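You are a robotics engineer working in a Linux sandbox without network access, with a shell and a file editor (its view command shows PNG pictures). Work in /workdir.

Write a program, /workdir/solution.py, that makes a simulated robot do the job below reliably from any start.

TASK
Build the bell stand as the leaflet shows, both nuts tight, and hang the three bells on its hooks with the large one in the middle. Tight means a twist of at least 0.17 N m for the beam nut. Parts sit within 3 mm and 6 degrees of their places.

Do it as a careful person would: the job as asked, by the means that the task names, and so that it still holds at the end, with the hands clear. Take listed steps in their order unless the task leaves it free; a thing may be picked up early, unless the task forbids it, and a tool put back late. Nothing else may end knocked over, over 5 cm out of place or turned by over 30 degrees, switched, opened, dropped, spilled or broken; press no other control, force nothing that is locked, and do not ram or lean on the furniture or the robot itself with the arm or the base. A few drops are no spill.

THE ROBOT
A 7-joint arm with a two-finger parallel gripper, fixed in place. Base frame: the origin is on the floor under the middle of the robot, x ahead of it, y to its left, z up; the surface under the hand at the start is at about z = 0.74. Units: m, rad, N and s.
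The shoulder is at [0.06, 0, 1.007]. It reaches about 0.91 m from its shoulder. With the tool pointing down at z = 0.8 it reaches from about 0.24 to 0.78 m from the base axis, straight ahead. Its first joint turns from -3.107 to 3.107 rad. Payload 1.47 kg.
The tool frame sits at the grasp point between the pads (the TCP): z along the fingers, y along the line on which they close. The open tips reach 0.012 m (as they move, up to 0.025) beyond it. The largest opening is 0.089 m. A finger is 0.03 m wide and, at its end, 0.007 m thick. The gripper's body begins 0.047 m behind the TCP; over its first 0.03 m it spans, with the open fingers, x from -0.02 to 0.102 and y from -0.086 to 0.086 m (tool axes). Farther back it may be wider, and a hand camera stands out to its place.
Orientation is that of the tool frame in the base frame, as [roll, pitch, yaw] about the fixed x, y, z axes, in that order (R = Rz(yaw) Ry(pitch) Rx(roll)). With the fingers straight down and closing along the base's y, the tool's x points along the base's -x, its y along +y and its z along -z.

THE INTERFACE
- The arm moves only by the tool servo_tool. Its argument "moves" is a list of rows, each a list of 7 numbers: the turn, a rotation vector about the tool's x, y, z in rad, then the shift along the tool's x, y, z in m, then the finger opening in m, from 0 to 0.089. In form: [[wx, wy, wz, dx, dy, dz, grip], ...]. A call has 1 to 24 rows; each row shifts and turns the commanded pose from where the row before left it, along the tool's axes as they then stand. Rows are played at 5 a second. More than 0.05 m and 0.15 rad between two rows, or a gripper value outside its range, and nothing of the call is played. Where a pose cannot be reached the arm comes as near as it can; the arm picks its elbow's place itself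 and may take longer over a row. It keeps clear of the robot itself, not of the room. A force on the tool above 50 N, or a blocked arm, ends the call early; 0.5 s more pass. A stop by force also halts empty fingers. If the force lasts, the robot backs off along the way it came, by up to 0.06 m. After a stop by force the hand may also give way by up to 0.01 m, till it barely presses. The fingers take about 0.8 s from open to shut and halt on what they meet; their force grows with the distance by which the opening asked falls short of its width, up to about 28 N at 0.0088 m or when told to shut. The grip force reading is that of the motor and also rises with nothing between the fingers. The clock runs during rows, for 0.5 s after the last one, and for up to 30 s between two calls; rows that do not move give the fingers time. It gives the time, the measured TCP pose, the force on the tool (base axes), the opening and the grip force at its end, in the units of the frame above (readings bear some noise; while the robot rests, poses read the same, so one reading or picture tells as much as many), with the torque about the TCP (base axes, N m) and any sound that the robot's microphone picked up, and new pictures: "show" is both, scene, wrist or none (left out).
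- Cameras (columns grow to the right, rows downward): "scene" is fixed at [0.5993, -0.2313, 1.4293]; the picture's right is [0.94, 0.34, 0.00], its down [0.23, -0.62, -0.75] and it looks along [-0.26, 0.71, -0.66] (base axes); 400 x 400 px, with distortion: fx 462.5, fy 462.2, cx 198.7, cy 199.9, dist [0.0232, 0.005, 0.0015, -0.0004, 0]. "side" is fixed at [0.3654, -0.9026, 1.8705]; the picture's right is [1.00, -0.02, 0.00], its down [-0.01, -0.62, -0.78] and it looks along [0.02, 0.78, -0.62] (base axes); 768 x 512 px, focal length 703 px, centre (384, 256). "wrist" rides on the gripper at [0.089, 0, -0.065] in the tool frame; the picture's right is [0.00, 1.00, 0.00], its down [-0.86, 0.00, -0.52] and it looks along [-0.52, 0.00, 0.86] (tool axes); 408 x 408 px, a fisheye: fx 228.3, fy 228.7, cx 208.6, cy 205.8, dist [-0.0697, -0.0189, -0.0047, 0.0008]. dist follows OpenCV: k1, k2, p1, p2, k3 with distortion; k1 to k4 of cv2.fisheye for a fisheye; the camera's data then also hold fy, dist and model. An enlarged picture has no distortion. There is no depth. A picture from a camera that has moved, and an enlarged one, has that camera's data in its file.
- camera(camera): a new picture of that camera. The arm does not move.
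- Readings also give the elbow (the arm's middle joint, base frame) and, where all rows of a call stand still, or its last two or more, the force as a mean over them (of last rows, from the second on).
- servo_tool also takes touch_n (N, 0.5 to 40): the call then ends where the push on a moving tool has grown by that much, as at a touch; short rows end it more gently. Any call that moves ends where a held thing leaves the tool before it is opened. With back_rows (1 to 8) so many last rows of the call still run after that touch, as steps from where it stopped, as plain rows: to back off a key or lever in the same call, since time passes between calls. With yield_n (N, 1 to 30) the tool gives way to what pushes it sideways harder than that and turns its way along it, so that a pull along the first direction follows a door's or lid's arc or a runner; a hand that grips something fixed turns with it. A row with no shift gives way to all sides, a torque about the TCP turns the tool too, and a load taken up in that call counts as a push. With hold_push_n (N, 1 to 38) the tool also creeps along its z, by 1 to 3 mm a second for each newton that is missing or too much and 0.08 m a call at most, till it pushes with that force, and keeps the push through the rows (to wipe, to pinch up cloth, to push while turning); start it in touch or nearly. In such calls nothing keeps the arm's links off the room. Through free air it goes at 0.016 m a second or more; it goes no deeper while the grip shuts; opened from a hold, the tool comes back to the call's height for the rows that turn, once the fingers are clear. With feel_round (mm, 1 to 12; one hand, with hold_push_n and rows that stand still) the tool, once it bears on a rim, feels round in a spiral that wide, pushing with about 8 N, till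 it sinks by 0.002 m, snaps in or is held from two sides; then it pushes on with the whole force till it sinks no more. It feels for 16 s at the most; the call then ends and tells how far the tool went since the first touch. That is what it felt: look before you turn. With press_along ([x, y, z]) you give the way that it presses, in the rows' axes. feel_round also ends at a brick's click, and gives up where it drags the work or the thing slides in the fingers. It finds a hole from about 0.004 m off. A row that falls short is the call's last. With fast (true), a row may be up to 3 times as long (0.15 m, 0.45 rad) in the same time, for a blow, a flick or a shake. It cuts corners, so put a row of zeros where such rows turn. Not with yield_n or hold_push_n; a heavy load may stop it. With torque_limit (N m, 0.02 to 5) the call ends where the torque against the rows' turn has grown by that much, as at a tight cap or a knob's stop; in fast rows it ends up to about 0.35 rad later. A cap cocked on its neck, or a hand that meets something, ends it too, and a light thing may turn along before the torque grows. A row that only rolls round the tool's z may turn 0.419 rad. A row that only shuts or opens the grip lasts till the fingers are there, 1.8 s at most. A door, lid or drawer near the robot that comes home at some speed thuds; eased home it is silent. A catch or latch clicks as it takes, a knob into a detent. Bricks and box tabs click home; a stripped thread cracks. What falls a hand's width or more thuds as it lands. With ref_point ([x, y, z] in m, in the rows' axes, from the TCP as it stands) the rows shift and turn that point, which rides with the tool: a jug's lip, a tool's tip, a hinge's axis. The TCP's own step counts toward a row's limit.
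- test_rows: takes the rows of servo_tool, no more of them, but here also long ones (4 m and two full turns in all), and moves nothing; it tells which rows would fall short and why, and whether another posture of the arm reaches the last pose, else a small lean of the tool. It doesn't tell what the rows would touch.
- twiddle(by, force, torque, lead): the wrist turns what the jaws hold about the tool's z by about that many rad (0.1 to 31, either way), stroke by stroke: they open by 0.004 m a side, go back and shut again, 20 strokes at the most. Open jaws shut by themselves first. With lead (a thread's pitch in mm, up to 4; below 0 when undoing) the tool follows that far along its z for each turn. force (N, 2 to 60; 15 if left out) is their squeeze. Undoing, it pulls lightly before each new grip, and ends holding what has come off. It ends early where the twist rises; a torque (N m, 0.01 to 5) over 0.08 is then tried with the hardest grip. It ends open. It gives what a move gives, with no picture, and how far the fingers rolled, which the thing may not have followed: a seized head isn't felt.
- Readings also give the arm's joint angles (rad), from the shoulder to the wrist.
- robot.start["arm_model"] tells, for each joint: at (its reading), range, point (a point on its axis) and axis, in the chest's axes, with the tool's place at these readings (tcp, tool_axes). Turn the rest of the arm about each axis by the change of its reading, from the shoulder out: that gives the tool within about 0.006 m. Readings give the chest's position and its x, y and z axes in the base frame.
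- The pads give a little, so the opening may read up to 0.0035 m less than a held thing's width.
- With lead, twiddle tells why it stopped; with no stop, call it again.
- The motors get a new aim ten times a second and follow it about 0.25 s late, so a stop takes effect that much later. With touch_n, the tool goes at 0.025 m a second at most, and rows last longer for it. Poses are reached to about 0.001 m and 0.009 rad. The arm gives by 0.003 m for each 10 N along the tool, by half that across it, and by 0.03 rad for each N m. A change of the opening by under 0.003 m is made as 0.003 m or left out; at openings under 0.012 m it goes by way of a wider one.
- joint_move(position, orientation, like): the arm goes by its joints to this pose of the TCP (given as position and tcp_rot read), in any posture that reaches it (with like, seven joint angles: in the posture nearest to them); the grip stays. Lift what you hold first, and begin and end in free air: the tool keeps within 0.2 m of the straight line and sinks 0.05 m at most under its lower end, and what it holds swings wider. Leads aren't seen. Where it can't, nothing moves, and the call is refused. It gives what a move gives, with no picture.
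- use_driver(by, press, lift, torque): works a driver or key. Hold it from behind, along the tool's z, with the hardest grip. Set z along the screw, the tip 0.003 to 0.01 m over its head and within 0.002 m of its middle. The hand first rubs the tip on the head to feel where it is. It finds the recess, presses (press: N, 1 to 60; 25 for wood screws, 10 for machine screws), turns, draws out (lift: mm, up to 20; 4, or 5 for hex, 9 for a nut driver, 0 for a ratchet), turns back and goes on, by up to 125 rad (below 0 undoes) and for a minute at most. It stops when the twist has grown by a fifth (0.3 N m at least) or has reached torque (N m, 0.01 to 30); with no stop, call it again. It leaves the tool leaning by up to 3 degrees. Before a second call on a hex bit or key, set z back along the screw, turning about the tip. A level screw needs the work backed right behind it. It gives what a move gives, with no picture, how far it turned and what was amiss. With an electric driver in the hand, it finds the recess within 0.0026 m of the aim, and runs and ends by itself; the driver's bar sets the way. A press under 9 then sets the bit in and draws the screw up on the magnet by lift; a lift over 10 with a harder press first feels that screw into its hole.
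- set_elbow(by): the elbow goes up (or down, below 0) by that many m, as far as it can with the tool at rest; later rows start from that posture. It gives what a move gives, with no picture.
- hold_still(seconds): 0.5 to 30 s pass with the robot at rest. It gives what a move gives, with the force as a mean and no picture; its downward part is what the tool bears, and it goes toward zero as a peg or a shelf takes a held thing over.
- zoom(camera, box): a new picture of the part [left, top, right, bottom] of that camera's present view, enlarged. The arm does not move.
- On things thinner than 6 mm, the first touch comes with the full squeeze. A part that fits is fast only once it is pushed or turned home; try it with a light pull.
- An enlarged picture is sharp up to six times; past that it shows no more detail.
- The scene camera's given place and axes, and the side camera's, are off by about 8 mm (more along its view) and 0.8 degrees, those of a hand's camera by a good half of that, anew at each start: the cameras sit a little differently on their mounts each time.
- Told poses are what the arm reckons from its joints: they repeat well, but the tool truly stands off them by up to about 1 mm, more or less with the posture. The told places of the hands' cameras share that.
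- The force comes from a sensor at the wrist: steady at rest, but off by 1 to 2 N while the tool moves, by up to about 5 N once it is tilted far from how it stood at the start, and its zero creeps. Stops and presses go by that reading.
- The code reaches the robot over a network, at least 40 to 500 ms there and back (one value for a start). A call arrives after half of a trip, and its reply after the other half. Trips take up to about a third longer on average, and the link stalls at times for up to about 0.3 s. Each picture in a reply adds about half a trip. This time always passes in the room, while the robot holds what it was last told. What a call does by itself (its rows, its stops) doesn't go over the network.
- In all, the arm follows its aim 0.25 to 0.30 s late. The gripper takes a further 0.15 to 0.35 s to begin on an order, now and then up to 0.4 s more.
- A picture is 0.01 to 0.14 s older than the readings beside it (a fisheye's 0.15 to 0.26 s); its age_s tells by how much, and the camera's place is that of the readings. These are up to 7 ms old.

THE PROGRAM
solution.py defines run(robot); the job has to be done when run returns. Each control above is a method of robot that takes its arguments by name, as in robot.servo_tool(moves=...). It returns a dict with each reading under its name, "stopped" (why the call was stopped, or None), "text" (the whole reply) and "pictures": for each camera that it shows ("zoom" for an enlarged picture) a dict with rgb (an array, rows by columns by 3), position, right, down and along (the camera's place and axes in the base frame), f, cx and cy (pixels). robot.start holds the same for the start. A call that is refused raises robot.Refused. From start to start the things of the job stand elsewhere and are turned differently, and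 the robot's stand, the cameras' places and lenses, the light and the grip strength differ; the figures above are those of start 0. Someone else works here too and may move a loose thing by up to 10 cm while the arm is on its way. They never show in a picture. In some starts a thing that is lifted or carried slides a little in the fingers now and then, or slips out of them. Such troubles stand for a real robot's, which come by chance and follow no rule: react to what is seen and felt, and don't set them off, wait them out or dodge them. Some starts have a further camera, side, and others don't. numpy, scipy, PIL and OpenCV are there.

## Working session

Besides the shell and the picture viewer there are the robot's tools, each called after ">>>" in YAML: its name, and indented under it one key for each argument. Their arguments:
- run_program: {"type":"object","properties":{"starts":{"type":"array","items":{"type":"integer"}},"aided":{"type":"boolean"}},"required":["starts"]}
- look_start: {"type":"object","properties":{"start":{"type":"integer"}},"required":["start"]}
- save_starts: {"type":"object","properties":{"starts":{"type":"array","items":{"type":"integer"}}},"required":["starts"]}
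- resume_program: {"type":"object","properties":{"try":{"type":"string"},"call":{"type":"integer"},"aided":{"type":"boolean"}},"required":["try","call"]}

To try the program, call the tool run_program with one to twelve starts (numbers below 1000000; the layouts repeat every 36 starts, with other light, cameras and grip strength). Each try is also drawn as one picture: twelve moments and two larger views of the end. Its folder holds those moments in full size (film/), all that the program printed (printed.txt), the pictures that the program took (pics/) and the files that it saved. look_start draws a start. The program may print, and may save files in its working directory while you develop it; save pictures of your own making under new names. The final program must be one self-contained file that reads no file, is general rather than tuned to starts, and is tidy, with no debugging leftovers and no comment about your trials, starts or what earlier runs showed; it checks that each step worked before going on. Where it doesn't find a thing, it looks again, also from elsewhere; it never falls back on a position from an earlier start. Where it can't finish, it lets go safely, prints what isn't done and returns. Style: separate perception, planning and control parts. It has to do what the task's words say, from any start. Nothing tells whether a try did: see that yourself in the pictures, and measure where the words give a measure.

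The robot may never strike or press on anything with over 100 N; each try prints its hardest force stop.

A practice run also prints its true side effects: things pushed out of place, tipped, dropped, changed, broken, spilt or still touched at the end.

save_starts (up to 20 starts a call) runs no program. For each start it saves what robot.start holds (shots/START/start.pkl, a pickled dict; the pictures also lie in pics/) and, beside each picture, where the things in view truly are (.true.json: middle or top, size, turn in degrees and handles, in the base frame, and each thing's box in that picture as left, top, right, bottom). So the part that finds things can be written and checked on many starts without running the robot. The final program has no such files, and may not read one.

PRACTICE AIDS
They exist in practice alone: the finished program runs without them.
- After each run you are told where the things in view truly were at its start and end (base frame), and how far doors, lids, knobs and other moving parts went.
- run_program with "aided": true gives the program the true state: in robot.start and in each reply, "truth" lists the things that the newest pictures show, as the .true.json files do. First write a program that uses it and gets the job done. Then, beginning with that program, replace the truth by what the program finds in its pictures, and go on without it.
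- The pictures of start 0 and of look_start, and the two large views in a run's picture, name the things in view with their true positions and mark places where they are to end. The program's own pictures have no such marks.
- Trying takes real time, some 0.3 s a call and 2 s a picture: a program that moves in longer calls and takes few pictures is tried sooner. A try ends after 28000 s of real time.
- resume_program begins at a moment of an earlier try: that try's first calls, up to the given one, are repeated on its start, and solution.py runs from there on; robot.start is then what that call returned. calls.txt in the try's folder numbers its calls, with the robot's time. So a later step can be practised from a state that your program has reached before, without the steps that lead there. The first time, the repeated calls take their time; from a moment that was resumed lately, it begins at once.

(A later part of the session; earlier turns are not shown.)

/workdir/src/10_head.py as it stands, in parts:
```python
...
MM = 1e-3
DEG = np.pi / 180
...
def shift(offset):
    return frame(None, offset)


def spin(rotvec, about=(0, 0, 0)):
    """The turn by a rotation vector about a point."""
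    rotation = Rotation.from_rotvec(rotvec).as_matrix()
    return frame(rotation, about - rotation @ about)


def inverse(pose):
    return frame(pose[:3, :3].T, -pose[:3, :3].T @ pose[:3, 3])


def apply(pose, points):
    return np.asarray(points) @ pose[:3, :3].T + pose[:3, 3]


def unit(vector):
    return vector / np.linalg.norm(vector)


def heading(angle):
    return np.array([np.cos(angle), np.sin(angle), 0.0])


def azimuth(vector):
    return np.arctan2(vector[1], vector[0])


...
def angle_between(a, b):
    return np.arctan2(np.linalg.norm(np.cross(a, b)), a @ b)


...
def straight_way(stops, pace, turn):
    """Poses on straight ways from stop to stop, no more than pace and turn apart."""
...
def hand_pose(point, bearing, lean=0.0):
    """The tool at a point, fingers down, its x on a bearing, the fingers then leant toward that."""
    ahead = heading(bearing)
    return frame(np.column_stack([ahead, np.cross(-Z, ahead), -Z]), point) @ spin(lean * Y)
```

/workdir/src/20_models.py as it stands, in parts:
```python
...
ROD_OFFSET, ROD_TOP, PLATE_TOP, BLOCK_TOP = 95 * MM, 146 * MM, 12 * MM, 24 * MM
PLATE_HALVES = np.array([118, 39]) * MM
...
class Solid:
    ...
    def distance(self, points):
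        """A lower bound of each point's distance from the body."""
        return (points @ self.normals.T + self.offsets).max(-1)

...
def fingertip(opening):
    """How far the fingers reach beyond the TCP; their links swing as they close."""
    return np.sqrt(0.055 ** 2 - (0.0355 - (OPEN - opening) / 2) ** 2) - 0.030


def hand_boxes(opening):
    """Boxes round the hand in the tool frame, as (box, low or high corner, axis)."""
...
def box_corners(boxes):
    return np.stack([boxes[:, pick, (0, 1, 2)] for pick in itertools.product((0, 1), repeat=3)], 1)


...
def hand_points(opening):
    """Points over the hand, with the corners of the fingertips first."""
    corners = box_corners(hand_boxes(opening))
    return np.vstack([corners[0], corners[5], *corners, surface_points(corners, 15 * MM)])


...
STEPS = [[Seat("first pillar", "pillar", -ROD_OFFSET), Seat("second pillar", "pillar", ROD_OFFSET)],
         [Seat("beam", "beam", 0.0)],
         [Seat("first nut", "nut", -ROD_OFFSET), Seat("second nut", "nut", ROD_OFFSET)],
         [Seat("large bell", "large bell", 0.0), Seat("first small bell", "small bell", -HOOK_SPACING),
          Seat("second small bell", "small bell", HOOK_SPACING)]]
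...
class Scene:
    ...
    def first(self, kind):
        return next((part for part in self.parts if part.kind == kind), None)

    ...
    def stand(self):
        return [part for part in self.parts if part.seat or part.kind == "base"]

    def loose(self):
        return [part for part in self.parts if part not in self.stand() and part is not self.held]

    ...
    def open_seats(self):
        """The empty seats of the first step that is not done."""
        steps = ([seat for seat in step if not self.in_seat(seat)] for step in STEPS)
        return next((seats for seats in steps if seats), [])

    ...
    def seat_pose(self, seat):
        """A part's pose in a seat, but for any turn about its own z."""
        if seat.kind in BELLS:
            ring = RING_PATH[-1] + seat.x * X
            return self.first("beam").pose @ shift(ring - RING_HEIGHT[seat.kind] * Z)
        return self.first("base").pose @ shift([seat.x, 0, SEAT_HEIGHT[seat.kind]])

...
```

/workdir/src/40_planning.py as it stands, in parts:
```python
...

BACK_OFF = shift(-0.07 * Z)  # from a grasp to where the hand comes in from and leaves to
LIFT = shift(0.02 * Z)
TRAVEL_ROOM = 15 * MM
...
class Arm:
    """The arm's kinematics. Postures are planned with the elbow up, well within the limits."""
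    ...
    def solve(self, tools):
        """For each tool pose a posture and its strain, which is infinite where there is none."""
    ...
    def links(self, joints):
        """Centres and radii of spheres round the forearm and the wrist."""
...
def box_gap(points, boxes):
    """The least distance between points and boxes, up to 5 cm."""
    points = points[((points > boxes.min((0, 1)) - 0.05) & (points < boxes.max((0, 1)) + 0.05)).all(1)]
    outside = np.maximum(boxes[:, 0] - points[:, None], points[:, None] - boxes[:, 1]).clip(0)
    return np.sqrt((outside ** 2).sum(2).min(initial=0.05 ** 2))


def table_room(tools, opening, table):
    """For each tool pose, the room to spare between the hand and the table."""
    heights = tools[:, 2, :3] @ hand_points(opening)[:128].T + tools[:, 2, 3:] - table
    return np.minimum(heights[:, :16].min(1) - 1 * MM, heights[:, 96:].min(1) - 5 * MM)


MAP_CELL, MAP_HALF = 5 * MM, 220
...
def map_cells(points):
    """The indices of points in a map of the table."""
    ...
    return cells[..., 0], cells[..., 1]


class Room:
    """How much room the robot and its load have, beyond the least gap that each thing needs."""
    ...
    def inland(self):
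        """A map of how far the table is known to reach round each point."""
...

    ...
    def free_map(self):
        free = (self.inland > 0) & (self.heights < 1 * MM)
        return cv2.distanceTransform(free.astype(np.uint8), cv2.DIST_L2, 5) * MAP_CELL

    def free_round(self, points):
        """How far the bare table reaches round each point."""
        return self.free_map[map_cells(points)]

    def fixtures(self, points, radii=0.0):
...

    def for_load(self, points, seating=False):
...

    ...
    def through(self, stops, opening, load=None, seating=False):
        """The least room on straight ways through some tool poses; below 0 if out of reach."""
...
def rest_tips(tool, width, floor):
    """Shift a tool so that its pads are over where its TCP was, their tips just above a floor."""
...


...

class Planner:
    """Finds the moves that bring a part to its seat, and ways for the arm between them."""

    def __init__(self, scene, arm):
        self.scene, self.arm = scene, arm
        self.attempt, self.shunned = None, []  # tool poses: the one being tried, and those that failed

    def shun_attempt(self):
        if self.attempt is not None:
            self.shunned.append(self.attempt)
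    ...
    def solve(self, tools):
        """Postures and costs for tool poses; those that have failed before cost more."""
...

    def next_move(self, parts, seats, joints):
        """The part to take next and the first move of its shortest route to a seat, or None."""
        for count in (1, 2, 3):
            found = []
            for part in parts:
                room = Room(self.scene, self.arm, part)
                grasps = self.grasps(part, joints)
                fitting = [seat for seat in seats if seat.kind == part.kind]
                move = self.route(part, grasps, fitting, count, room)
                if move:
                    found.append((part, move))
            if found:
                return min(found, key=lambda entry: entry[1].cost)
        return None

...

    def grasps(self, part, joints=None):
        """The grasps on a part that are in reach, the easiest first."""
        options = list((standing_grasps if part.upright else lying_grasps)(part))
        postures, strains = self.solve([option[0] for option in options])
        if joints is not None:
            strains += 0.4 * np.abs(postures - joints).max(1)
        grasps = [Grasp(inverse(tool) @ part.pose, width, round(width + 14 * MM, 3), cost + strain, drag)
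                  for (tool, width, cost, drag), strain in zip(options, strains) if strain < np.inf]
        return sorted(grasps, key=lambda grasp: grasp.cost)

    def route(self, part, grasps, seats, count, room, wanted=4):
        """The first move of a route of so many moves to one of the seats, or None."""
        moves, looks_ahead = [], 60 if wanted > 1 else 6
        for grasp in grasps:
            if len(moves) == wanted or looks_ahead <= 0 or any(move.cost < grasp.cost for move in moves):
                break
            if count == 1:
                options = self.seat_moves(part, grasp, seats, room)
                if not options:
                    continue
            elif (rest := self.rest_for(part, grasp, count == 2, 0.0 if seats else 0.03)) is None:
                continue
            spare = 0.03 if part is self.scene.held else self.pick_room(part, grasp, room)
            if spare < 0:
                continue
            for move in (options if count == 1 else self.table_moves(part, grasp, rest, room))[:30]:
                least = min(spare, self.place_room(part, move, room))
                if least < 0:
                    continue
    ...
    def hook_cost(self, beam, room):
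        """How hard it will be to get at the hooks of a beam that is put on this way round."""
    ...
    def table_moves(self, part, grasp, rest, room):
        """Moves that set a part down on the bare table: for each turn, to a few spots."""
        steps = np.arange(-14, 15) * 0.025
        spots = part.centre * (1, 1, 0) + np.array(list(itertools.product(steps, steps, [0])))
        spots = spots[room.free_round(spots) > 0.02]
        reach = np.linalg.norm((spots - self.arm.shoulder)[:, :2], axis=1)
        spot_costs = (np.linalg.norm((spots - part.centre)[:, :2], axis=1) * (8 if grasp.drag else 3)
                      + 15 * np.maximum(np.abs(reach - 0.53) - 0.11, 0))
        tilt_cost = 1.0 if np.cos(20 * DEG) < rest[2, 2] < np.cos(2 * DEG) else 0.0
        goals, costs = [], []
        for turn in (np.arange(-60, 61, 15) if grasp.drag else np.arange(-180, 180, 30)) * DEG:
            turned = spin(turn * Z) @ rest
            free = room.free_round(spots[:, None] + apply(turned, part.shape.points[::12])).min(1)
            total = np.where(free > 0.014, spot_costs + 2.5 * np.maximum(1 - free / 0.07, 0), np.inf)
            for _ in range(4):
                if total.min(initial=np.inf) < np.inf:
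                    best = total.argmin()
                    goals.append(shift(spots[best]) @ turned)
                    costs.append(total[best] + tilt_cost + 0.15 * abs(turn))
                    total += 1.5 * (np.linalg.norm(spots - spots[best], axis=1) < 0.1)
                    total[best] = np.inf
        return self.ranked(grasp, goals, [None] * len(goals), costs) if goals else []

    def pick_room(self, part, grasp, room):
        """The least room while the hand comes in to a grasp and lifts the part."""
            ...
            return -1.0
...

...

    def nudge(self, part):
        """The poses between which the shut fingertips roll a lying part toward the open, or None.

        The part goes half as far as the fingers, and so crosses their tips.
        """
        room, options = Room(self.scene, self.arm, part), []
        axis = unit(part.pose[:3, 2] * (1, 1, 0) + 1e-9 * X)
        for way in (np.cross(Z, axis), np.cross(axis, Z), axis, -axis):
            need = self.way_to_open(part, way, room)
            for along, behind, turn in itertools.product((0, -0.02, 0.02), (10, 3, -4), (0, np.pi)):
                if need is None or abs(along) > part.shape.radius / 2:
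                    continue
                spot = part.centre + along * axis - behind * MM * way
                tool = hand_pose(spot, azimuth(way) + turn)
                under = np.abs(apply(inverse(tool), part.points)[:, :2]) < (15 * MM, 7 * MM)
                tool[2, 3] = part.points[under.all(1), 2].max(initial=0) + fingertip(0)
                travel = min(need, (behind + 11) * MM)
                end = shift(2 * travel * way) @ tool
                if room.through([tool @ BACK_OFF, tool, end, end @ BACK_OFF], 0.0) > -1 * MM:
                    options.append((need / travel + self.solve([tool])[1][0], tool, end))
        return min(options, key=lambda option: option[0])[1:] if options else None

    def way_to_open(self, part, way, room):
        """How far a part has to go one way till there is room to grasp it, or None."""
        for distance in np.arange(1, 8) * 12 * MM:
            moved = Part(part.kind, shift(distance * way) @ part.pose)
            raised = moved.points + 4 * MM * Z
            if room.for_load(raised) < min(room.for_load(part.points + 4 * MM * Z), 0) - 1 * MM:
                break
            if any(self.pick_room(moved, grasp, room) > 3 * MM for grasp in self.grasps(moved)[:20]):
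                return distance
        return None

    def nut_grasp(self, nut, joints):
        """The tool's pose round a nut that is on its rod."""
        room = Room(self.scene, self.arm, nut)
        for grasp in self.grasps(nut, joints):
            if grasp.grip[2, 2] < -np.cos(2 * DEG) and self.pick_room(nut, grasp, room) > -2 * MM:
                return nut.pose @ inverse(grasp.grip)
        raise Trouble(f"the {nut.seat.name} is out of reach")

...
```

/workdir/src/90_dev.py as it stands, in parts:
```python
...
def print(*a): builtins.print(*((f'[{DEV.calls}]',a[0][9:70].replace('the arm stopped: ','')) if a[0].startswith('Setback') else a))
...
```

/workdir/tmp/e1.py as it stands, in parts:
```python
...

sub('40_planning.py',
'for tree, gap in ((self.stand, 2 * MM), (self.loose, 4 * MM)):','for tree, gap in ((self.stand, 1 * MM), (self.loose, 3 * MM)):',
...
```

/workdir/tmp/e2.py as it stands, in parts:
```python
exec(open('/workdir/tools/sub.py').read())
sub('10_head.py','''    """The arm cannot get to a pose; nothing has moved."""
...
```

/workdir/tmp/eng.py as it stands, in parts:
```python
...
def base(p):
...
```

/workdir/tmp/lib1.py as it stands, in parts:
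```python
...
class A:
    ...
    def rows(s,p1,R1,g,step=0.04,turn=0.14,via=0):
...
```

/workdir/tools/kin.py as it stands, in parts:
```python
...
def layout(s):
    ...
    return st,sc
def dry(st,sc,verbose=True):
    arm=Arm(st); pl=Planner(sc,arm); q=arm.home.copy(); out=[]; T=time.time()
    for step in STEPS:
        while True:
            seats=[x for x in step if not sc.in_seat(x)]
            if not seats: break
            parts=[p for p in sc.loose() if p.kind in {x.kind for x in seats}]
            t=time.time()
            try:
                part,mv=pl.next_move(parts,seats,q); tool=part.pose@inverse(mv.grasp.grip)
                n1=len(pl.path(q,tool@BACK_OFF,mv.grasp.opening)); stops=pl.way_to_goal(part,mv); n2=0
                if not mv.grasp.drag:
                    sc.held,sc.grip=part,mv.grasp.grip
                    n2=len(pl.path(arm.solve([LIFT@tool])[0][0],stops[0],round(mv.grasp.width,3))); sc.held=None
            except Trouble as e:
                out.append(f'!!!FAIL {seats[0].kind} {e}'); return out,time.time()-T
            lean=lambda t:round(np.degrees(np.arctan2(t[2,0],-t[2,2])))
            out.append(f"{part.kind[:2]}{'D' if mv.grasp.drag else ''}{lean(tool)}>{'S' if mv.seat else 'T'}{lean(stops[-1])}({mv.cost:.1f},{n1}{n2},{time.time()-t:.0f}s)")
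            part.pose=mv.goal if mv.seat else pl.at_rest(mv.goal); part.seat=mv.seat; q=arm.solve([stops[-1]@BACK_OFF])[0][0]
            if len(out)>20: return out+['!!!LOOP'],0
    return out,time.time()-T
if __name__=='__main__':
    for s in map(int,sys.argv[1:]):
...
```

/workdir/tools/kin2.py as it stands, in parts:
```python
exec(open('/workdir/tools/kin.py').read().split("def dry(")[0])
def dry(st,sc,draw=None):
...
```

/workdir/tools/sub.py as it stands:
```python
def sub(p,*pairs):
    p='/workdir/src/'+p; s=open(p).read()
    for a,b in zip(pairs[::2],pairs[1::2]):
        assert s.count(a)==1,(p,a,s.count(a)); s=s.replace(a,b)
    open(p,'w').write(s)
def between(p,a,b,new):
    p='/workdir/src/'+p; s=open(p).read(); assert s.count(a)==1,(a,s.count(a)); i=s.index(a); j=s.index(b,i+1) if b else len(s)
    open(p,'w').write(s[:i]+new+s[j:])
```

View /workdir/tmp/a.png

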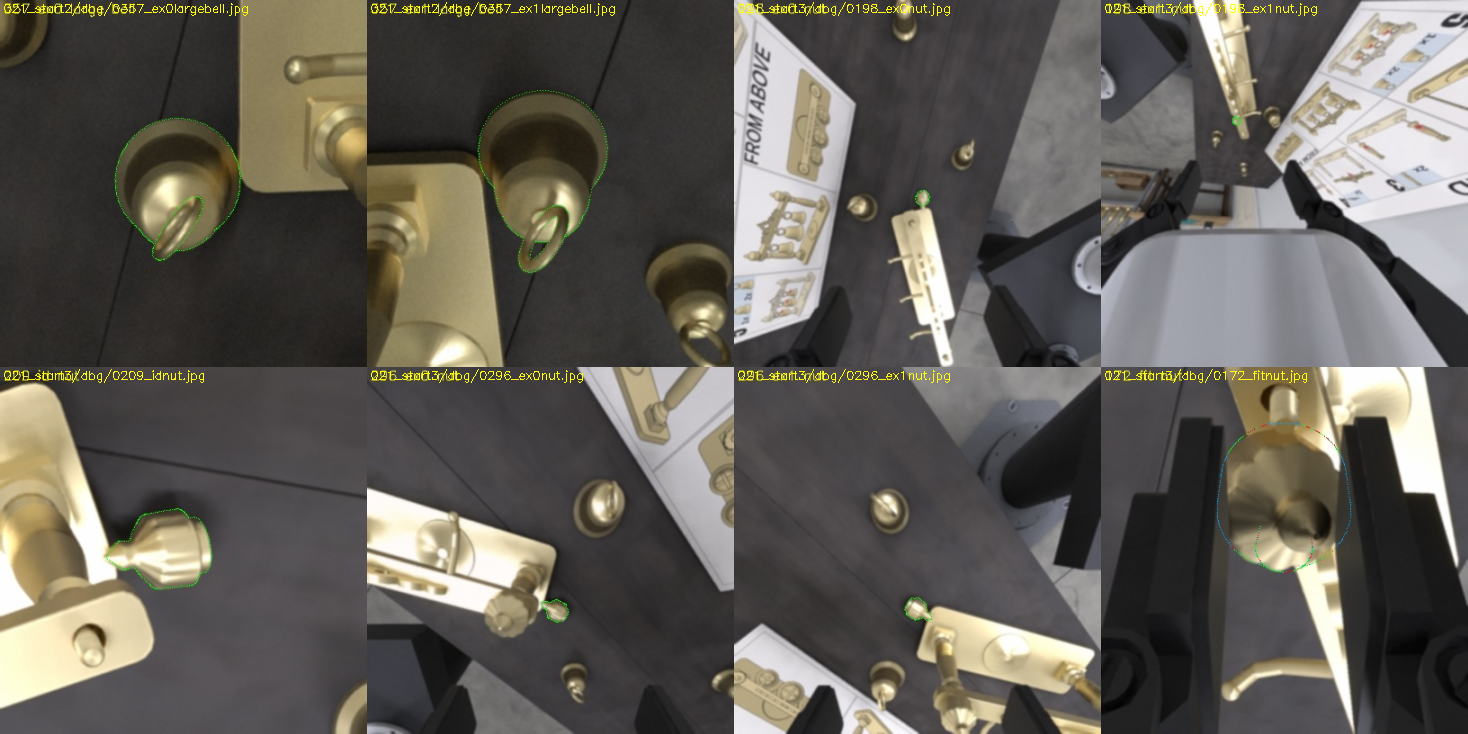

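```bash
cd /workdir && export OPENBLAS_NUM_THREADS=1 && sed -n 1,/def\ dry/p tools/kin.py && cat > tools/bench.py <<'E'
# planner bench: random dropped poses round the stand. bench.py KIND N SEED [v]
exec(open('/workdir/tools/kin.py').read().split("def dry(")[0])
import copy, collections
ORDER=[s for st in STEPS for s in st]
def scene_for(kind,rng):
    n=int(rng.integers(26)); st,sc=layout(n); arm=Arm(st); pl=Planner(sc,arm)
    k=rng.choice([i for i,s in enumerate(ORDER) if s.kind==kind])
    for seat in ORDER[:k]:
        p=next(p for p in sc.loose() if p.kind==seat.kind); pose=sc.seat_pose(seat)
        if seat.kind=='beam': pose=min((pose,pose@spin(np.pi*Z)),key=lambda b:pl.hook_cost(b,Room(sc,arm,p)))
        p.pose,p.seat=pose,seat
    part=next(p for p in sc.loose() if p.kind==kind); room=Room(sc,arm,part); base=sc.first('base').pose; sh=part.shape
    from_=unit((part.centre-base[:3,3])*(1,1,0))
    def gap(pose,on):
        pts=apply(pose,sh.points); loc=apply(inverse(base),pts); q=np.abs(loc[:,:2])-PLATE_HALVES
        plate=np.inf if on else np.maximum(q.max(1),loc[:,2]-PLATE_TOP).min()
        high=room.stand.data[room.stand.data[:,2]>sc.table+PLATE_TOP+1*MM]
        return min(plate,cKDTree(high).query(pts)[0].min()-2*MM,room.loose.query(pts)[0].min()-2*MM,room.fixtures(pts)+6*MM)
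    while True:
        tips=sorted({round(angle_between(Z,r[:3,2])/DEG) for r in sh.rests}); w=np.array([1.5 if t<5 else 2 if 85<t<95 or 100<t<110 else .5 for t in tips]); tip=rng.choice(tips,p=w/w.sum())
        rs=[r for r in sh.rests if round(angle_between(Z,r[:3,2])/DEG)==tip]; rest=spin(rng.uniform(0,7)*Z)@rs[rng.integers(len(rs))]
        at_=apply(base,[ORDER[k].x,0,0])+from_*rng.uniform(0,.08)+rng.normal(size=3)*(.045,.045,0); at_[2]=sc.table
        on=(np.abs(apply(inverse(base),at_)[:2])<PLATE_HALVES-8*MM).all()
        if on and tip>5 and rng.random()<.6: continue
        pose=shift(at_+on*PLATE_TOP*Z)@rest
        if gap(pose,on)<0:
            d=heading(rng.uniform(0,7))
            for _ in range(20):
                pose=shift(2*MM*d)@pose
                if gap(pose,on)>=0: break
            else: continue
        if on and not (np.abs(apply(inverse(base)@pose,sh.centre)[:2])<PLATE_HALVES-5*MM).all(): continue
        if not on and kind in('pillar','nut') and 85<tip<95 and rng.random()<.7:
            d=unit(np.cross(Z,pose[:3,2]))*rng.choice([-1,1])
            for _ in range(60 if kind=='pillar' else 25):
                if gap(shift(2*MM*d)@pose,on)<0: break
                pose=shift(2*MM*d)@pose
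        part.pose=pose
        if room.inland[map_cells(part.centre)]>0: return n,sc,arm,pl,part,[s for s in sc.open_seats() if s.kind==kind],on
if __name__=='__main__':
    kind=sys.argv[1].replace('_',' '); res=collections.Counter(); T=0
    for i in (range(int(sys.argv[3]),int(sys.argv[3])+int(sys.argv[2]))):
        rng=np.random.default_rng(i); n,sc,arm,pl,part,seats,on=scene_for(kind,rng); t=time.time()
        rel=inverse(sc.first('base').pose)@part.pose; r=pl.next_move([part],seats,arm.home); how='ok'
        if r is None: how='nudge' if pl.nudge(part) else 'FAIL'
        T=max(T,time.time()-t); res[how]+=1
        if how=='FAIL' or (how!='ok' and len(sys.argv)>4):
            room=Room(sc,arm,part); gs=pl.grasps(part)
            print(i,how,'layout',n,'plate' if on else '',(apply(rel,part.shape.centre)*1e3).round().astype(int).tolist(),'tip',round(part.tip/DEG),'az',round(azimuth(rel[:3,2 if part.tip>.3 else 0])/DEG),'r',round(np.linalg.norm((part.centre-arm.shoulder)[:2]),2),'leaf',round(room.leaflet.distance(part.points).min()*1e3),'loose',round(room.loose.query(part.points)[0].min()*1e3),'grasps',len(gs),sum(pl.pick_room(part,g,room)>=0 for g in gs),flush=True)
    print(kind,dict(res),f'longest {T:.0f}s')
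E
(python3 tools/bench.py pillar 60 0 v; python3 tools/bench.py large_bell 40 0) > tmp/b1.txt 2>&1 & (python3 tools/bench.py nut 60 0) > tmp/b2.txt 2>&1; wait; cat tmp/b1.txt tmp/b2.txt
```

```text
# kinematic dry run of the planner on the saved layouts
exec(open('/workdir/tools/load.py').read())
def truth_part(t):
    n=t['name']; kind={'bell stand base':'base','hook beam':'beam','brass pillar':'pillar','beam nut':'nut'}.get(n,n)
    if kind not in SHAPES: return None
    sh=SHAPES[kind]; R=spin(t['yaw']*DEG*Z)@spin(t['tilt']*DEG*(Y if NUTY else X))
    return Part(kind,shift(np.array(t['centre'])-apply(R,sh.centre))@R)
NUTY=True
def layout(s):
    st=pickle.load(open(f'/workdir/shots/{s}/start.pkl','rb')); things={}
    for f in glob.glob(f'/workdir/shots/{s}/pics/*.true.json'):
        for t in json.load(open(f))['things']: things[(t['name'],tuple(t['centre']))]=t
    sc=Scene(); sc.parts=[p for p in map(truth_part,things.values()) if p]
    for p in sc.parts: p.pose=shift((0.74-p.bottom)*Z)@p.pose
    lf=[t for t in things.values() if 'leaflet' in t['name']]
    if not lf and s<36: lf=[t for f in glob.glob(f'/workdir/shots/{s+36}/pics/*.true.json') for t in json.load(open(f))['things'] if 'leaflet' in t['name']]
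    if not lf and s==5: lf=[x for l in pickle.load(open('/workdir/runs/008_start5/log.pkl','rb')) for x in l['truth'] if 'leaflet' in x['name']]
    if lf: a=(lf[0]['yaw']+90)*DEG; c=np.array(lf[0]['centre'])*(1,1,0)
    else:
        bells=np.mean([p.centre for p in sc.parts if p.kind in BELLS],0)
        if bells[1]>0.15: a=45*DEG; c=np.array([0.52,0.57,0])
        else: a=0; c=np.array([0.68,0.1,0])
        d=max((p.points@heading(a))[np.abs((p.points-c)@heading(a+np.pi/2))<0.23].max(initial=0) for p in sc.parts)+0.02+0.0965
        c=c+heading(a)*max(0,d-c@heading(a))
    sc.leaflet=shift(c+0.74*Z)@spin(a*Z)@shift(-0.0965*X); sc.mark_ground()
    sc.wall=sc.leaflet@shift(X*max(0.193+0.04*(s==1),0.012+max(apply(inverse(sc.leaflet),p.points)[:,0].max() for p in sc.parts)))
    return st,sc
def dry(st,sc,verbose=True):
4 nudge layout 18  [130, -8, 12] tip 92 az -99 r 0.54 leaf 39 loose 8 grasps 27 0
28 nudge layout 17  [103, -60, 12] tip 92 az 7 r 0.51 leaf 118 loose 2 grasps 56 0
37 nudge layout 4  [140, 31, 12] tip 92 az 82 r 0.49 leaf 2 loose 77 grasps 28 0
45 nudge layout 24  [140, -14, 12] tip 92 az 102 r 0.58 leaf 119 loose 93 grasps 49 0
pillar {'ok': 56, 'nudge': 4} longest 4s
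4 FAIL layout 18  [9, -58, 16] tip 106 az 14 r 0.5 leaf 116 loose 9 grasps 14 0
9 FAIL layout 10  [53, -77, 20] tip 100 az -172 r 0.39 leaf 58 loose 38 grasps 7 0
22 FAIL layout 20  [145, 0, 35] tip 0 az 159 r 0.47 leaf 15 loose 24 grasps 6 0
25 FAIL layout 13 plate [-53, -19, 28] tip 106 az 89 r 0.58 leaf 25 loose 78 grasps 12 0
28 FAIL layout 17 plate [50, 13, 28] tip 106 az -62 r 0.6 leaf 25 loose 175 grasps 6 0
30 FAIL layout 2  [-16, 75, 17] tip 105 az -130 r 0.61 leaf 11 loose 147 grasps 10 0
31 FAIL layout 14  [6, -53, 20] tip 100 az 15 r 0.5 leaf 93 loose 42 grasps 14 0
34 FAIL layout 1  [-55, -58, 16] tip 106 az 11 r 0.45 leaf 29 loose 118 grasps 14 0
38 FAIL layout 6  [26, 66, 17] tip 105 az 7 r 0.6 leaf 0 loose 150 grasps 14 0
large bell {'nudge': 15, 'ok': 16, 'FAIL': 9} longest 2s
2 FAIL layout 21  [-51, 77, 17] tip 0 az -4 r 0.63 leaf 15 loose 178 grasps 56 0
4 FAIL layout 18 plate [67, -26, 24] tip 92 az 66 r 0.52 leaf 97 loose 46 grasps 37 0
10 FAIL layout 20 plate [61, -10, 29] tip 57 az 162 r 0.45 leaf 76 loose 97 grasps 29 0
11 FAIL layout 3 plate [-55, -23, 24] tip 92 az -31 r 0.41 leaf 250 loose 74 grasps 26 0
12 FAIL layout 15 plate [-36, -9, 22] tip 123 az -53 r 0.46 leaf 96 loose 120 grasps 29 0
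13 FAIL layout 23  [21, 54, 12] tip 92 az 11 r 0.39 leaf 136 loose 130 grasps 25 0
16 FAIL layout 14  [18, -50, 17] tip 57 az 155 r 0.5 leaf 92 loose 39 grasps 33 0
17 FAIL layout 19  [57, -53, 17] tip 0 az 12 r 0.56 leaf 10 loose 129 grasps 60 0
25 FAIL layout 13 plate [-34, -18, 29] tip 0 az -40 r 0.59 leaf 52 loose 100 grasps 59 0
27 FAIL layout 0 plate [67, 14, 29] tip 0 az 154 r 0.44 leaf 171 loose 130 grasps 59 0
28 FAIL layout 17 plate [37, -14, 24] tip 92 az -168 r 0.58 leaf 76 loose 90 grasps 28 0
31 FAIL layout 14 plate [73, 26, 29] tip 0 az -46 r 0.57 leaf 25 loose 82 grasps 59 0
40 FAIL layout 14  [68, -91, 12] tip 92 az 62 r 0.46 leaf 124 loose 5 grasps 36 0
41 FAIL layout 17  [128, -53, 12] tip 92 az -88 r 0.52 leaf 108 loose 4 grasps 32 0
42 FAIL layout 2  [10, 59, 12] tip 92 az 57 r 0.59 leaf 44 loose 149 grasps 34 0
47 FAIL layout 2  [26, 56, 17] tip 0 az -31 r 0.59 leaf 43 loose 155 grasps 58 0
48 FAIL layout 3 plate [-44, 12, 29] tip 0 az -122 r 0.37 leaf 280 loose 106 grasps 59 0
50 FAIL layout 20 plate [52, -20, 29] tip 0 az 99 r 0.44 leaf 87 loose 107 grasps 59 0
51 FAIL layout 9 plate [67, -20, 29] tip 0 az 63 r 0.45 leaf 74 loose 152 grasps 59 0
52 FAIL layout 25  [-21, -61, 10] tip 123 az -98 r 0.6 leaf 69 loose 202 grasps 33 0
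53 FAIL layout 19 plate [-35, -28, 24] tip 92 az -137 r 0.51 leaf 43 loose 109 grasps 34 0
54 FAIL layout 8 plate [-35, 9, 24] tip 92 az 10 r 0.64 leaf 62 loose 155 grasps 26 0
59 FAIL layout 20  [58, 52, 10] tip 123 az 6 r 0.51 leaf 24 loose 137 grasps 28 0
nut {'ok': 28, 'FAIL': 23, 'nudge': 9} longest 4s
```

```bash
cd /workdir && export OPENBLAS_NUM_THREADS=1 && cat > tmp/e3.py <<'E'
exec(open('/workdir/tools/sub.py').read())
sub('40_planning.py','''class Planner:
''','''def rough_grasps(part):
    """(tool, width, cost, drag) round the middle of a part from any side, only to pull it out."""
    points, leans = part.points, np.array([-32, -18, 0, 20, 40, 55, 68]) * DEG
    middle = apply(part.pose, part.shape.points.mean(0))
    for bearing, lean, rise in itertools.product(np.arange(0, 360, 15) * DEG, leans, (0, 12 * MM)):
        tool = hand_pose(middle + 4 * MM * np.sin(lean) * heading(bearing), bearing, lean)
        x, y, z = apply(inverse(rest_tips(tool, 0.03, part.bottom + rise)), points).T
        pads, inner = ((np.abs(x) < 15 * MM - rim) & (z < fingertip(0.03) - rim) for rim in (0, 3 * MM))
        if inner.any() and np.ptp(y[inner]) > (width := np.ptp(y[pads])) - 2 * MM and width < 0.07:
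            tool = rest_tips(tool @ shift((y[pads].min() + width / 2) * Y), width, part.bottom + rise)
            yield tool, width, 60 * width + abs(lean), True


class Planner:
''',
'''        return None

    def onward(''','''        for part in parts:
            grasps = self.grasps(part, joints) + self.grasps(part, joints, rough_grasps)
            if move := self.route(part, grasps, [], 3, Room(self.scene, self.arm, part)):
                return part, move
        return None

    def onward(''',
'''    def grasps(self, part, joints=None):''','''    def grasps(self, part, joints=None, family=None):''',
'''        options = list((standing_grasps if part.upright else lying_grasps)(part))
''','''        options = list((family or (standing_grasps if part.upright else lying_grasps))(part))
''',
'''            if any(self.pick_room(moved, grasp, room) > 3 * MM for grasp in self.grasps(moved)[:20]):''',
'''            grasps = self.grasps(moved)[:20] + self.grasps(moved, family=rough_grasps)[:40]
            if any(self.pick_room(moved, grasp, room) > 3 * MM for grasp in grasps):''',
'''1.0 if np.cos(20 * DEG) < rest[2, 2]''','''1.0 if np.cos(20 * DEG) < rest[2, 2]''',
'''0.0 if seats else 0.03)) is None:''','''fall)) is None:''',
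'''        moves, looks_ahead = [], 60 if wanted > 1 else 6
''','''        moves, looks_ahead = [], 60 if wanted > 1 else 6
        fall = 0.03 if part is self.scene.held and not seats else 0.0
''')
E
python3 tmp/e3.py; sed -i 's/gs=pl.grasps(part)$/gs=pl.grasps(part)+pl.grasps(part,None,rough_grasps)/' tools/bench.py; (python3 tools/bench.py large_bell 40 0 v) > tmp/b1.txt 2>&1 & (python3 tools/bench.py nut 60 0 v) > tmp/b2.txt 2>&1; wait; cat tmp/b1.txt tmp/b2.txt
```

```text
0 nudge layout 22 plate [-6, 27, 32] tip 100 az -163 r 0.5 leaf 130 loose 160 grasps 148 0
11 nudge layout 3 plate [53, 15, 47] tip 0 az -121 r 0.35 leaf 309 loose 220 grasps 123 1
22 FAIL layout 20  [145, 0, 35] tip 0 az 159 r 0.47 leaf 15 loose 24 grasps 128 1
25 FAIL layout 13 plate [-53, -19, 28] tip 106 az 89 r 0.58 leaf 25 loose 78 grasps 142 0
28 FAIL layout 17 plate [50, 13, 28] tip 106 az -62 r 0.6 leaf 25 loose 175 grasps 129 0
30 FAIL layout 2  [-16, 75, 17] tip 105 az -130 r 0.61 leaf 11 loose 147 grasps 142 0
34 nudge layout 1  [-55, -58, 16] tip 106 az 11 r 0.45 leaf 29 loose 118 grasps 179 0
35 nudge layout 2  [142, 17, 17] tip 105 az -77 r 0.57 leaf 20 loose 128 grasps 141 0
38 FAIL layout 6  [26, 66, 17] tip 105 az 7 r 0.6 leaf 0 loose 150 grasps 169 0
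large bell {'nudge': 4, 'ok': 31, 'FAIL': 5} longest 6s
2 FAIL layout 21  [-51, 77, 17] tip 0 az -4 r 0.63 leaf 15 loose 178 grasps 200 0
4 FAIL layout 18 plate [67, -26, 24] tip 92 az 66 r 0.52 leaf 97 loose 46 grasps 164 0
10 FAIL layout 20 plate [61, -10, 29] tip 57 az 162 r 0.45 leaf 76 loose 97 grasps 211 0
11 FAIL layout 3 plate [-55, -23, 24] tip 92 az -31 r 0.41 leaf 250 loose 74 grasps 156 2
12 FAIL layout 15 plate [-36, -9, 22] tip 123 az -53 r 0.46 leaf 96 loose 120 grasps 194 1
13 FAIL layout 23  [21, 54, 12] tip 92 az 11 r 0.39 leaf 136 loose 130 grasps 151 0
17 FAIL layout 19  [57, -53, 17] tip 0 az 12 r 0.56 leaf 10 loose 129 grasps 216 0
19 nudge layout 15  [-34, -61, 10] tip 123 az -127 r 0.51 leaf 60 loose 97 grasps 180 0
25 FAIL layout 13 plate [-34, -18, 29] tip 0 az -40 r 0.59 leaf 52 loose 100 grasps 211 0
27 FAIL layout 0 plate [67, 14, 29] tip 0 az 154 r 0.44 leaf 171 loose 130 grasps 216 0
28 FAIL layout 17 plate [37, -14, 24] tip 92 az -168 r 0.58 leaf 76 loose 90 grasps 150 1
31 FAIL layout 14 plate [73, 26, 29] tip 0 az -46 r 0.57 leaf 25 loose 82 grasps 214 0
34 nudge layout 1  [-100, 55, 12] tip 92 az 11 r 0.33 leaf 141 loose 53 grasps 120 0
37 nudge layout 4  [137, 27, 12] tip 92 az 78 r 0.49 leaf 41 loose 81 grasps 156 1
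40 nudge layout 14  [68, -91, 12] tip 92 az 62 r 0.46 leaf 124 loose 5 grasps 165 1
41 FAIL layout 17  [128, -53, 12] tip 92 az -88 r 0.52 leaf 108 loose 4 grasps 159 1
42 nudge layout 2  [10, 59, 12] tip 92 az 57 r 0.59 leaf 44 loose 149 grasps 154 0
45 nudge layout 24  [130, -2, 12] tip 92 az 106 r 0.56 leaf 110 loose 277 grasps 163 0
47 nudge layout 2  [26, 56, 17] tip 0 az -31 r 0.59 leaf 43 loose 155 grasps 204 0
48 FAIL layout 3 plate [-44, 12, 29] tip 0 az -122 r 0.37 leaf 280 loose 106 grasps 206 0
49 nudge layout 1  [-124, 46, 12] tip 92 az -109 r 0.33 leaf 134 loose 36 grasps 126 4
50 FAIL layout 20 plate [52, -20, 29] tip 0 az 99 r 0.44 leaf 87 loose 107 grasps 217 0
51 FAIL layout 9 plate [67, -20, 29] tip 0 az 63 r 0.45 leaf 74 loose 152 grasps 218 0
53 FAIL layout 19 plate [-35, -28, 24] tip 92 az -137 r 0.51 leaf 43 loose 109 grasps 171 0
54 FAIL layout 8 plate [-35, 9, 24] tip 92 az 10 r 0.64 leaf 62 loose 155 grasps 142 0
55 nudge layout 25  [130, -39, 12] tip 92 az -93 r 0.66 leaf 135 loose 342 grasps 131 0
58 nudge layout 13  [-79, 54, 10] tip 123 az 159 r 0.5 leaf 115 loose 27 grasps 195 1
59 FAIL layout 20  [58, 52, 10] tip 123 az 6 r 0.51 leaf 24 loose 137 grasps 197 0
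nut {'ok': 32, 'FAIL': 18, 'nudge': 10} longest 9s
```

```bash
cd /workdir && export OPENBLAS_NUM_THREADS=1 && cat > tools/why.py <<'E'
# why.py KIND i.. : what limits the grasps of bench cases
exec(open('/workdir/tools/bench.py').read().split("if __name__")[0])
BOX=['pad','fing','f3','f4','knuck']*2+['palm','body','sidebox','stalk','cam']
def limits(part,g,room,arm):
    tool=part.pose@inverse(g.grip); out={}; tools=np.array(list(straight_way([tool@BACK_OFF,tool],.015,.1))); q,s=arm.solve(tools); boxes=hand_boxes(g.opening)
    out['reach']=1 if np.isfinite(s).all() else -.01
    out['table']=table_room(tools,g.opening,room.table).min(); sp,r=arm.links(q)
    out['leaf']=min(room.fixtures(apply(t,hand_points(g.opening))) for t in tools); out['armleaf']=min(room.fixtures(c,r) for c in sp); out['armtable']=(sp[...,2]-r).min()-room.table
    out['self']=box_gap(apply(g.grip,part.shape.points),boxes)-1*MM
    for nm,tree,gap in (('st',room.stand,1*MM),('lo',room.loose,3*MM)):
        for k,b in enumerate(boxes): key=nm+'-'+BOX[k]; out[key]=min(out.get(key,1),min(box_gap(apply(inverse(t),tree.data),b[None]) for t in tools[[0,2,-1]])-gap)
        out[nm+'-arm']=min((tree.query(c)[0]-r).min() for c in sp)-gap
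    return {k:round(v*1e3) for k,v in out.items() if v<0}
if __name__=='__main__':
  kind=sys.argv[1].replace('_',' ')
  for i in map(int,sys.argv[2:]):
    n,sc,arm,pl,part,seats,on=scene_for(kind,np.random.default_rng(i)); room=Room(sc,arm,part); base=sc.first('base').pose; rows=[]
    for g in pl.grasps(part,None,rough_grasps):
        t=inverse(base)@part.pose@inverse(g.grip); rows.append((limits(part,g,room,arm),round(azimuth(t[:3,0])/DEG),round(np.degrees(np.arctan2(t[2,0],-t[2,2])))))
    hook=np.sign((inverse(base)@sc.first('beam').pose)[1,1])*-1
    print(i,'pos',(apply(inverse(base),part.centre)*1e3).round(),'hooks',hook,'robot az',round(azimuth(apply(inverse(base),arm.shoulder))/DEG))
    for r in sorted(rows,key=lambda r:len(r[0]))[:5]: print('   ',r)
E
python3 tools/why.py nut 4 10 13 25 27 48 51 17
```

```text
4 pos [ 67. -26.  24.] hooks -1.0 robot az -78
    ({'st-cam': -1}, 61, 55)
    ({'st-pad': -1, 'st-cam': -1}, 91, 40)
    ({'st-cam': -1, 'lo-sidebox': -3}, 46, 55)
    ({'lo-body': -3, 'lo-sidebox': -3}, 31, 68)
    ({'st-cam': -1, 'lo-f4': 0}, 76, 40)
10 pos [ 61. -10.  29.] hooks -1.0 robot az -82
    ({'st-body': -1}, 33, 68)
    ({'st-cam': -1}, 33, 68)
    ({'st-cam': -1}, 48, 55)
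    ({'st-body': -1, 'st-cam': -1}, 48, 55)
    ({'st-palm': -1, 'st-body': -1, 'st-sidebox': -1}, 18, -32)
13 pos [21. 54. 12.] hooks 1.0 robot az -61
    ({'st-pad': -1}, 100, -32)
    ({'st-pad': -1}, 115, -32)
    ({'st-pad': -1}, -110, 55)
    ({'st-pad': -1, 'st-fing': -1}, 55, -32)
    ({'st-pad': -1, 'st-body': -1}, 100, -18)
25 pos [-34. -18.  29.] hooks 1.0 robot az 124
    ({'st-stalk': 0, 'st-cam': -1}, -112, 55)
    ({'st-stalk': -1, 'st-cam': -1}, -127, 68)
    ({'st-stalk': 0, 'st-cam': -1}, -112, 68)
    ({'st-pad': 0, 'st-f4': 0, 'st-cam': -1}, -97, 55)
    ({'st-knuck': -1, 'st-palm': -1, 'st-body': -1, 'st-stalk': -1}, -112, 40)
27 pos [67. 14. 29.] hooks -1.0 robot az -29
    ({'st-pad': -1, 'st-fing': -1}, -105, 55)
    ({'st-pad': -1, 'st-fing': -1}, -90, 55)
    ({'st-pad': -1, 'st-fing': 0}, -75, 55)
    ({'reach': -10, 'st-pad': -1}, -75, 68)
    ({'st-palm': -1, 'st-body': -1, 'st-sidebox': -1}, -15, -32)
48 pos [-44.  12.  29.] hooks -1.0 robot az 77
    ({'st-cam': -1}, 121, 55)
    ({'st-cam': -1}, 121, 68)
    ({'reach': -10, 'st-cam': -1}, -119, 40)
    ({'st-stalk': -1, 'st-cam': -1}, 136, 68)
    ({'st-body': -1, 'st-cam': -1}, -149, 55)
51 pos [ 67. -20.  29.] hooks -1.0 robot az 150
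    ({'st-cam': -1}, 66, 55)
    ({'st-cam': -1}, 51, 55)
    ({'st-cam': -1}, 36, 55)
    ({'st-cam': -1}, -144, 68)
    ({'lo-body': -3}, 36, 68)
17 pos [ 57. -53.  17.] hooks 1.0 robot az 110
    ({'leaf': -46, 'st-sidebox': -1}, -90, 0)
    ({'leaf': -62, 'st-pad': -1}, -120, -18)
    ({'leaf': -68, 'st-pad': -1}, -105, -18)
    ({'leaf': -68, 'st-pad': -1}, -90, -18)
    ({'leaf': -68, 'st-pad': -1}, -75, -18)
```

```bash
cd /workdir && export OPENBLAS_NUM_THREADS=1 && cat > tmp/e4.py <<'E'
exec(open('/workdir/tools/sub.py').read())
between('40_planning.py','    def nudge(self, part):','    def nut_grasp(','''    def nudge(self, part):
        """How the shut fingers can bring a part further into the open, or None."""
        room, options = Room(self.scene, self.arm, part), []
        points = part.points[::3] + 5 * MM * Z
        least, before = min(room.for_load(points), 0) - 1 * MM, room.free_round(points).mean()
        for way in map(heading, azimuth(part.pose[:3, 2]) + np.arange(0, 360, 30) * DEG):
            for distance in np.arange(1, 10) * 10 * MM:
                if room.for_load(points + distance * way) < least:
                    break
                gain = min(room.free_round(points + distance * way).mean(), 0.08) - before
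                options += [(gain - 0.1 * distance, distance * way)] * bool(gain > 2 * MM)
        for _, way in sorted(options, key=lambda option: -option[0]):
            nudges = [*pushes(part, way), *rolls(part, way)]
            ends = [shift(share * nudge.way) @ nudge.tool for share in (0, 1) for nudge in nudges]
            postures, strains = self.solve(ends) if nudges else ([], np.zeros(0))
            costs = strains.reshape(2, -1).sum(0)
            for k in np.argsort(costs)[:np.isfinite(costs).sum()]:
                stops = np.array(ends[k::len(nudges)])
                if (room.along(stops, postures[k::len(nudges)], 0.0) > 0
                        and room.through([stops[0] @ BACK_OFF, *stops, stops[1] @ BACK_OFF], 0.0) > 0):
                    return nudges[k]
        return None

''')
sub('40_planning.py','''class Planner:
''','''def pushes(part, way):
    """Nudges with a fingertip behind a part, the hand upright, leaning or on its side."""
    points, ahead, boxes = part.points[::3], unit(way), hand_boxes(0.0)
    middle, tips = points.mean(0), box_corners(boxes[[0, 5]]).reshape(-1, 3)
    tips = tips[tips[:, 2] > fingertip(0) - 1 * MM]
    attitudes = [spin(lean * DEG * Y) for lean in (0, -30, 30, 60)]
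    attitudes += [spin(lean * DEG * Y) @ spin(roll * DEG * Z) for lean in (35, 55) for roll in (90, -90)]
    for turn, attitude, rise in itertools.product(range(0, 360, 45), attitudes, (0, 12 * MM)):
        tool = hand_pose(middle, azimuth(way) + turn * DEG) @ attitude
        corners = apply(tool, tips)
        lowest = corners[corners[:, 2] < corners[:, 2].min() + 1 * MM].mean(0)
        tool = shift([*(middle - lowest)[:2], part.bottom + rise + 3 * MM - lowest[2]]) @ tool
        swept = apply(inverse(tool), points + np.arange(60, 0, -3)[:, None, None] * MM * ahead)
        gaps = np.maximum(boxes[[0, 5], 0].min(0) - swept, swept - boxes[[1, 6], 1].max(0)).max(2).min(1)
        behind = 60 * MM - 3 * MM * np.argmax(gaps < 3 * MM) + 3 * MM
        tool = shift(-behind * ahead) @ tool
        if gaps.min() < -2 * MM and box_gap(apply(inverse(tool), points), boxes) > 2 * MM:
            yield Nudge(tool, way + 3 * MM * ahead, False)


def rolls(part, way):
    """Nudges that roll a lying part under the fingertips, which it crosses at half their speed."""
    distance, axis = np.linalg.norm(way), part.pose[:3, 2]
    if part.upright or distance > 0.021 or abs(axis @ way) > 0.1 * distance:
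        return
    for along, turn in itertools.product(np.array([0, -0.3, 0.3]) * part.shape.radius, (0, np.pi)):
        tool = hand_pose(part.centre + along * axis - (distance - 11 * MM) * unit(way), azimuth(way) + turn)
        under = np.abs(apply(inverse(tool), part.points)[:, :2]) < (15 * MM, 7 * MM)
        tool[2, 3] = part.points[under.all(1), 2].max(initial=0) + fingertip(0)
        yield Nudge(tool, 2 * way, True)


class Planner:
''',
'''
BACK_OFF =''','''Nudge = namedtuple("Nudge", "tool way pressing")  # where the shut fingers start, and how they go on

BACK_OFF =''',
'''        free = (self.inland > 0) & (self.heights < 1 * MM)
        return cv2.distanceTransform(free.astype(np.uint8), cv2.DIST_L2, 5) * MAP_CELL
''','''        free = (self.inland > 0) & (self.heights < 1 * MM)
        inside, outside = (cv2.distanceTransform(np.uint8(mask), cv2.DIST_L2, 5) for mask in (free, ~free))
        return (inside - outside) * MAP_CELL
''','''"""How far the bare table reaches round each point."""''','''"""How far the bare table reaches round each point; below 0, how far off it is."""''')
E
python3 tmp/e4.py; sed -i "s/if r is None: how='nudge' if pl.nudge(part) else 'FAIL'/if r is None: g=pl.nudge(part); how='FAIL' if g is None else 'roll' if g.pressing else 'push'/; s/print(i,how,/print(i,how,g and (g.way@sc.first('base').pose[:3,:3]*1e3).round()[:2],round(time.time()-t),/" tools/bench.py; (python3 tools/bench.py large_bell 40 0 v; python3 tools/bench.py pillar 60 0 v) > tmp/b1.txt 2>&1 & (python3 tools/bench.py nut 60 0 v) > tmp/b2.txt 2>&1; wait; cat tmp/b1.txt tmp/b2.txt | sed 's/ layout//; s/ grasps//'
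```

```text
0 push [-68.  63.] 3 22 plate [-6, 27, 32] tip 100 az -163 r 0.5 leaf 130 loose 160 148 0
11 FAIL None 6 3 plate [53, 15, 47] tip 0 az -121 r 0.35 leaf 309 loose 220 123 1
22 FAIL None 2 20  [145, 0, 35] tip 0 az 159 r 0.47 leaf 15 loose 24 128 1
25 FAIL None 4 13 plate [-53, -19, 28] tip 106 az 89 r 0.58 leaf 25 loose 78 142 0
28 FAIL None 3 17 plate [50, 13, 28] tip 106 az -62 r 0.6 leaf 25 loose 175 129 0
30 push [-92.  16.] 1 2  [-16, 75, 17] tip 105 az -130 r 0.61 leaf 11 loose 147 142 0
34 push [22. -7.] 5 1  [-55, -58, 16] tip 106 az 11 r 0.45 leaf 29 loose 118 179 0
35 FAIL None 7 2  [142, 17, 17] tip 105 az -77 r 0.57 leaf 20 loose 128 141 0
38 FAIL None 2 6  [26, 66, 17] tip 105 az 7 r 0.6 leaf 0 loose 150 169 0
large bell {'push': 3, 'ok': 31, 'FAIL': 6} longest 7s
4 push [ 8. 10.] 4 18  [130, -8, 12] tip 92 az -99 r 0.54 leaf 39 loose 8 50 0
28 push [72.  9.] 2 17  [103, -60, 12] tip 92 az 7 r 0.51 leaf 118 loose 2 94 0
37 push [ 23. -59.] 1 4  [140, 31, 12] tip 92 az 82 r 0.49 leaf 2 loose 77 50 0
45 push [22. 70.] 4 24  [140, -14, 12] tip 92 az 102 r 0.58 leaf 119 loose 93 80 0
pillar {'ok': 56, 'push': 4} longest 4s
2 push [-93.   2.] 2 21  [-51, 77, 17] tip 0 az -4 r 0.63 leaf 15 loose 178 200 0
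4 FAIL None 7 18 plate [67, -26, 24] tip 92 az 66 r 0.52 leaf 97 loose 46 164 0
10 FAIL None 8 20 plate [61, -10, 29] tip 57 az 162 r 0.45 leaf 76 loose 97 211 0
11 push [-38. -21.] 6 3 plate [-55, -23, 24] tip 92 az -31 r 0.41 leaf 250 loose 74 156 2
12 push [10.  8.] 8 15 plate [-36, -9, 22] tip 123 az -53 r 0.46 leaf 96 loose 120 194 1
13 push [-14.  72.] 2 23  [21, 54, 12] tip 92 az 11 r 0.39 leaf 136 loose 130 151 0
17 FAIL None 2 19  [57, -53, 17] tip 0 az 12 r 0.56 leaf 10 loose 129 216 0
19 push [ -5. -43.] 2 15  [-34, -61, 10] tip 123 az -127 r 0.51 leaf 60 loose 97 180 0
25 FAIL None 8 13 plate [-34, -18, 29] tip 0 az -40 r 0.59 leaf 52 loose 100 211 0
27 FAIL None 9 0 plate [67, 14, 29] tip 0 az 154 r 0.44 leaf 171 loose 130 216 0
28 FAIL None 8 17 plate [37, -14, 24] tip 92 az -168 r 0.58 leaf 76 loose 90 150 1
31 FAIL None 6 14 plate [73, 26, 29] tip 0 az -46 r 0.57 leaf 25 loose 82 214 0
34 push [-9. 10.] 3 1  [-100, 55, 12] tip 92 az 11 r 0.33 leaf 141 loose 53 120 0
37 FAIL None 6 4  [137, 27, 12] tip 92 az 78 r 0.49 leaf 41 loose 81 156 1
40 FAIL None 5 14  [68, -91, 12] tip 92 az 62 r 0.46 leaf 124 loose 5 165 1
41 push [11.  7.] 4 17  [128, -53, 12] tip 92 az -88 r 0.52 leaf 108 loose 4 159 1
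42 FAIL None 6 2  [10, 59, 12] tip 92 az 57 r 0.59 leaf 44 loose 149 154 0
45 push [22. 90.] 3 24  [130, -2, 12] tip 92 az 106 r 0.56 leaf 110 loose 277 163 0
47 FAIL None 7 2  [26, 56, 17] tip 0 az -31 r 0.59 leaf 43 loose 155 204 0
48 push [9. 9.] 7 3 plate [-44, 12, 29] tip 0 az -122 r 0.37 leaf 280 loose 106 206 0
49 push [ 4. 12.] 4 1  [-124, 46, 12] tip 92 az -109 r 0.33 leaf 134 loose 36 126 4
50 FAIL None 10 20 plate [52, -20, 29] tip 0 az 99 r 0.44 leaf 87 loose 107 217 0
51 push [ 18. -14.] 7 9 plate [67, -20, 29] tip 0 az 63 r 0.45 leaf 74 loose 152 218 0
53 FAIL None 7 19 plate [-35, -28, 24] tip 92 az -137 r 0.51 leaf 43 loose 109 171 0
54 push [18. 15.] 5 8 plate [-35, 9, 24] tip 92 az 10 r 0.64 leaf 62 loose 155 142 0
55 FAIL None 5 25  [130, -39, 12] tip 92 az -93 r 0.66 leaf 135 loose 342 131 0
58 push [-2. 13.] 4 13  [-79, 54, 10] tip 123 az 159 r 0.5 leaf 115 loose 27 195 1
59 push [-39.  18.] 2 20  [58, 52, 10] tip 123 az 6 r 0.51 leaf 24 loose 137 197 0
nut {'ok': 32, 'push': 14, 'FAIL': 14} longest 10s
```

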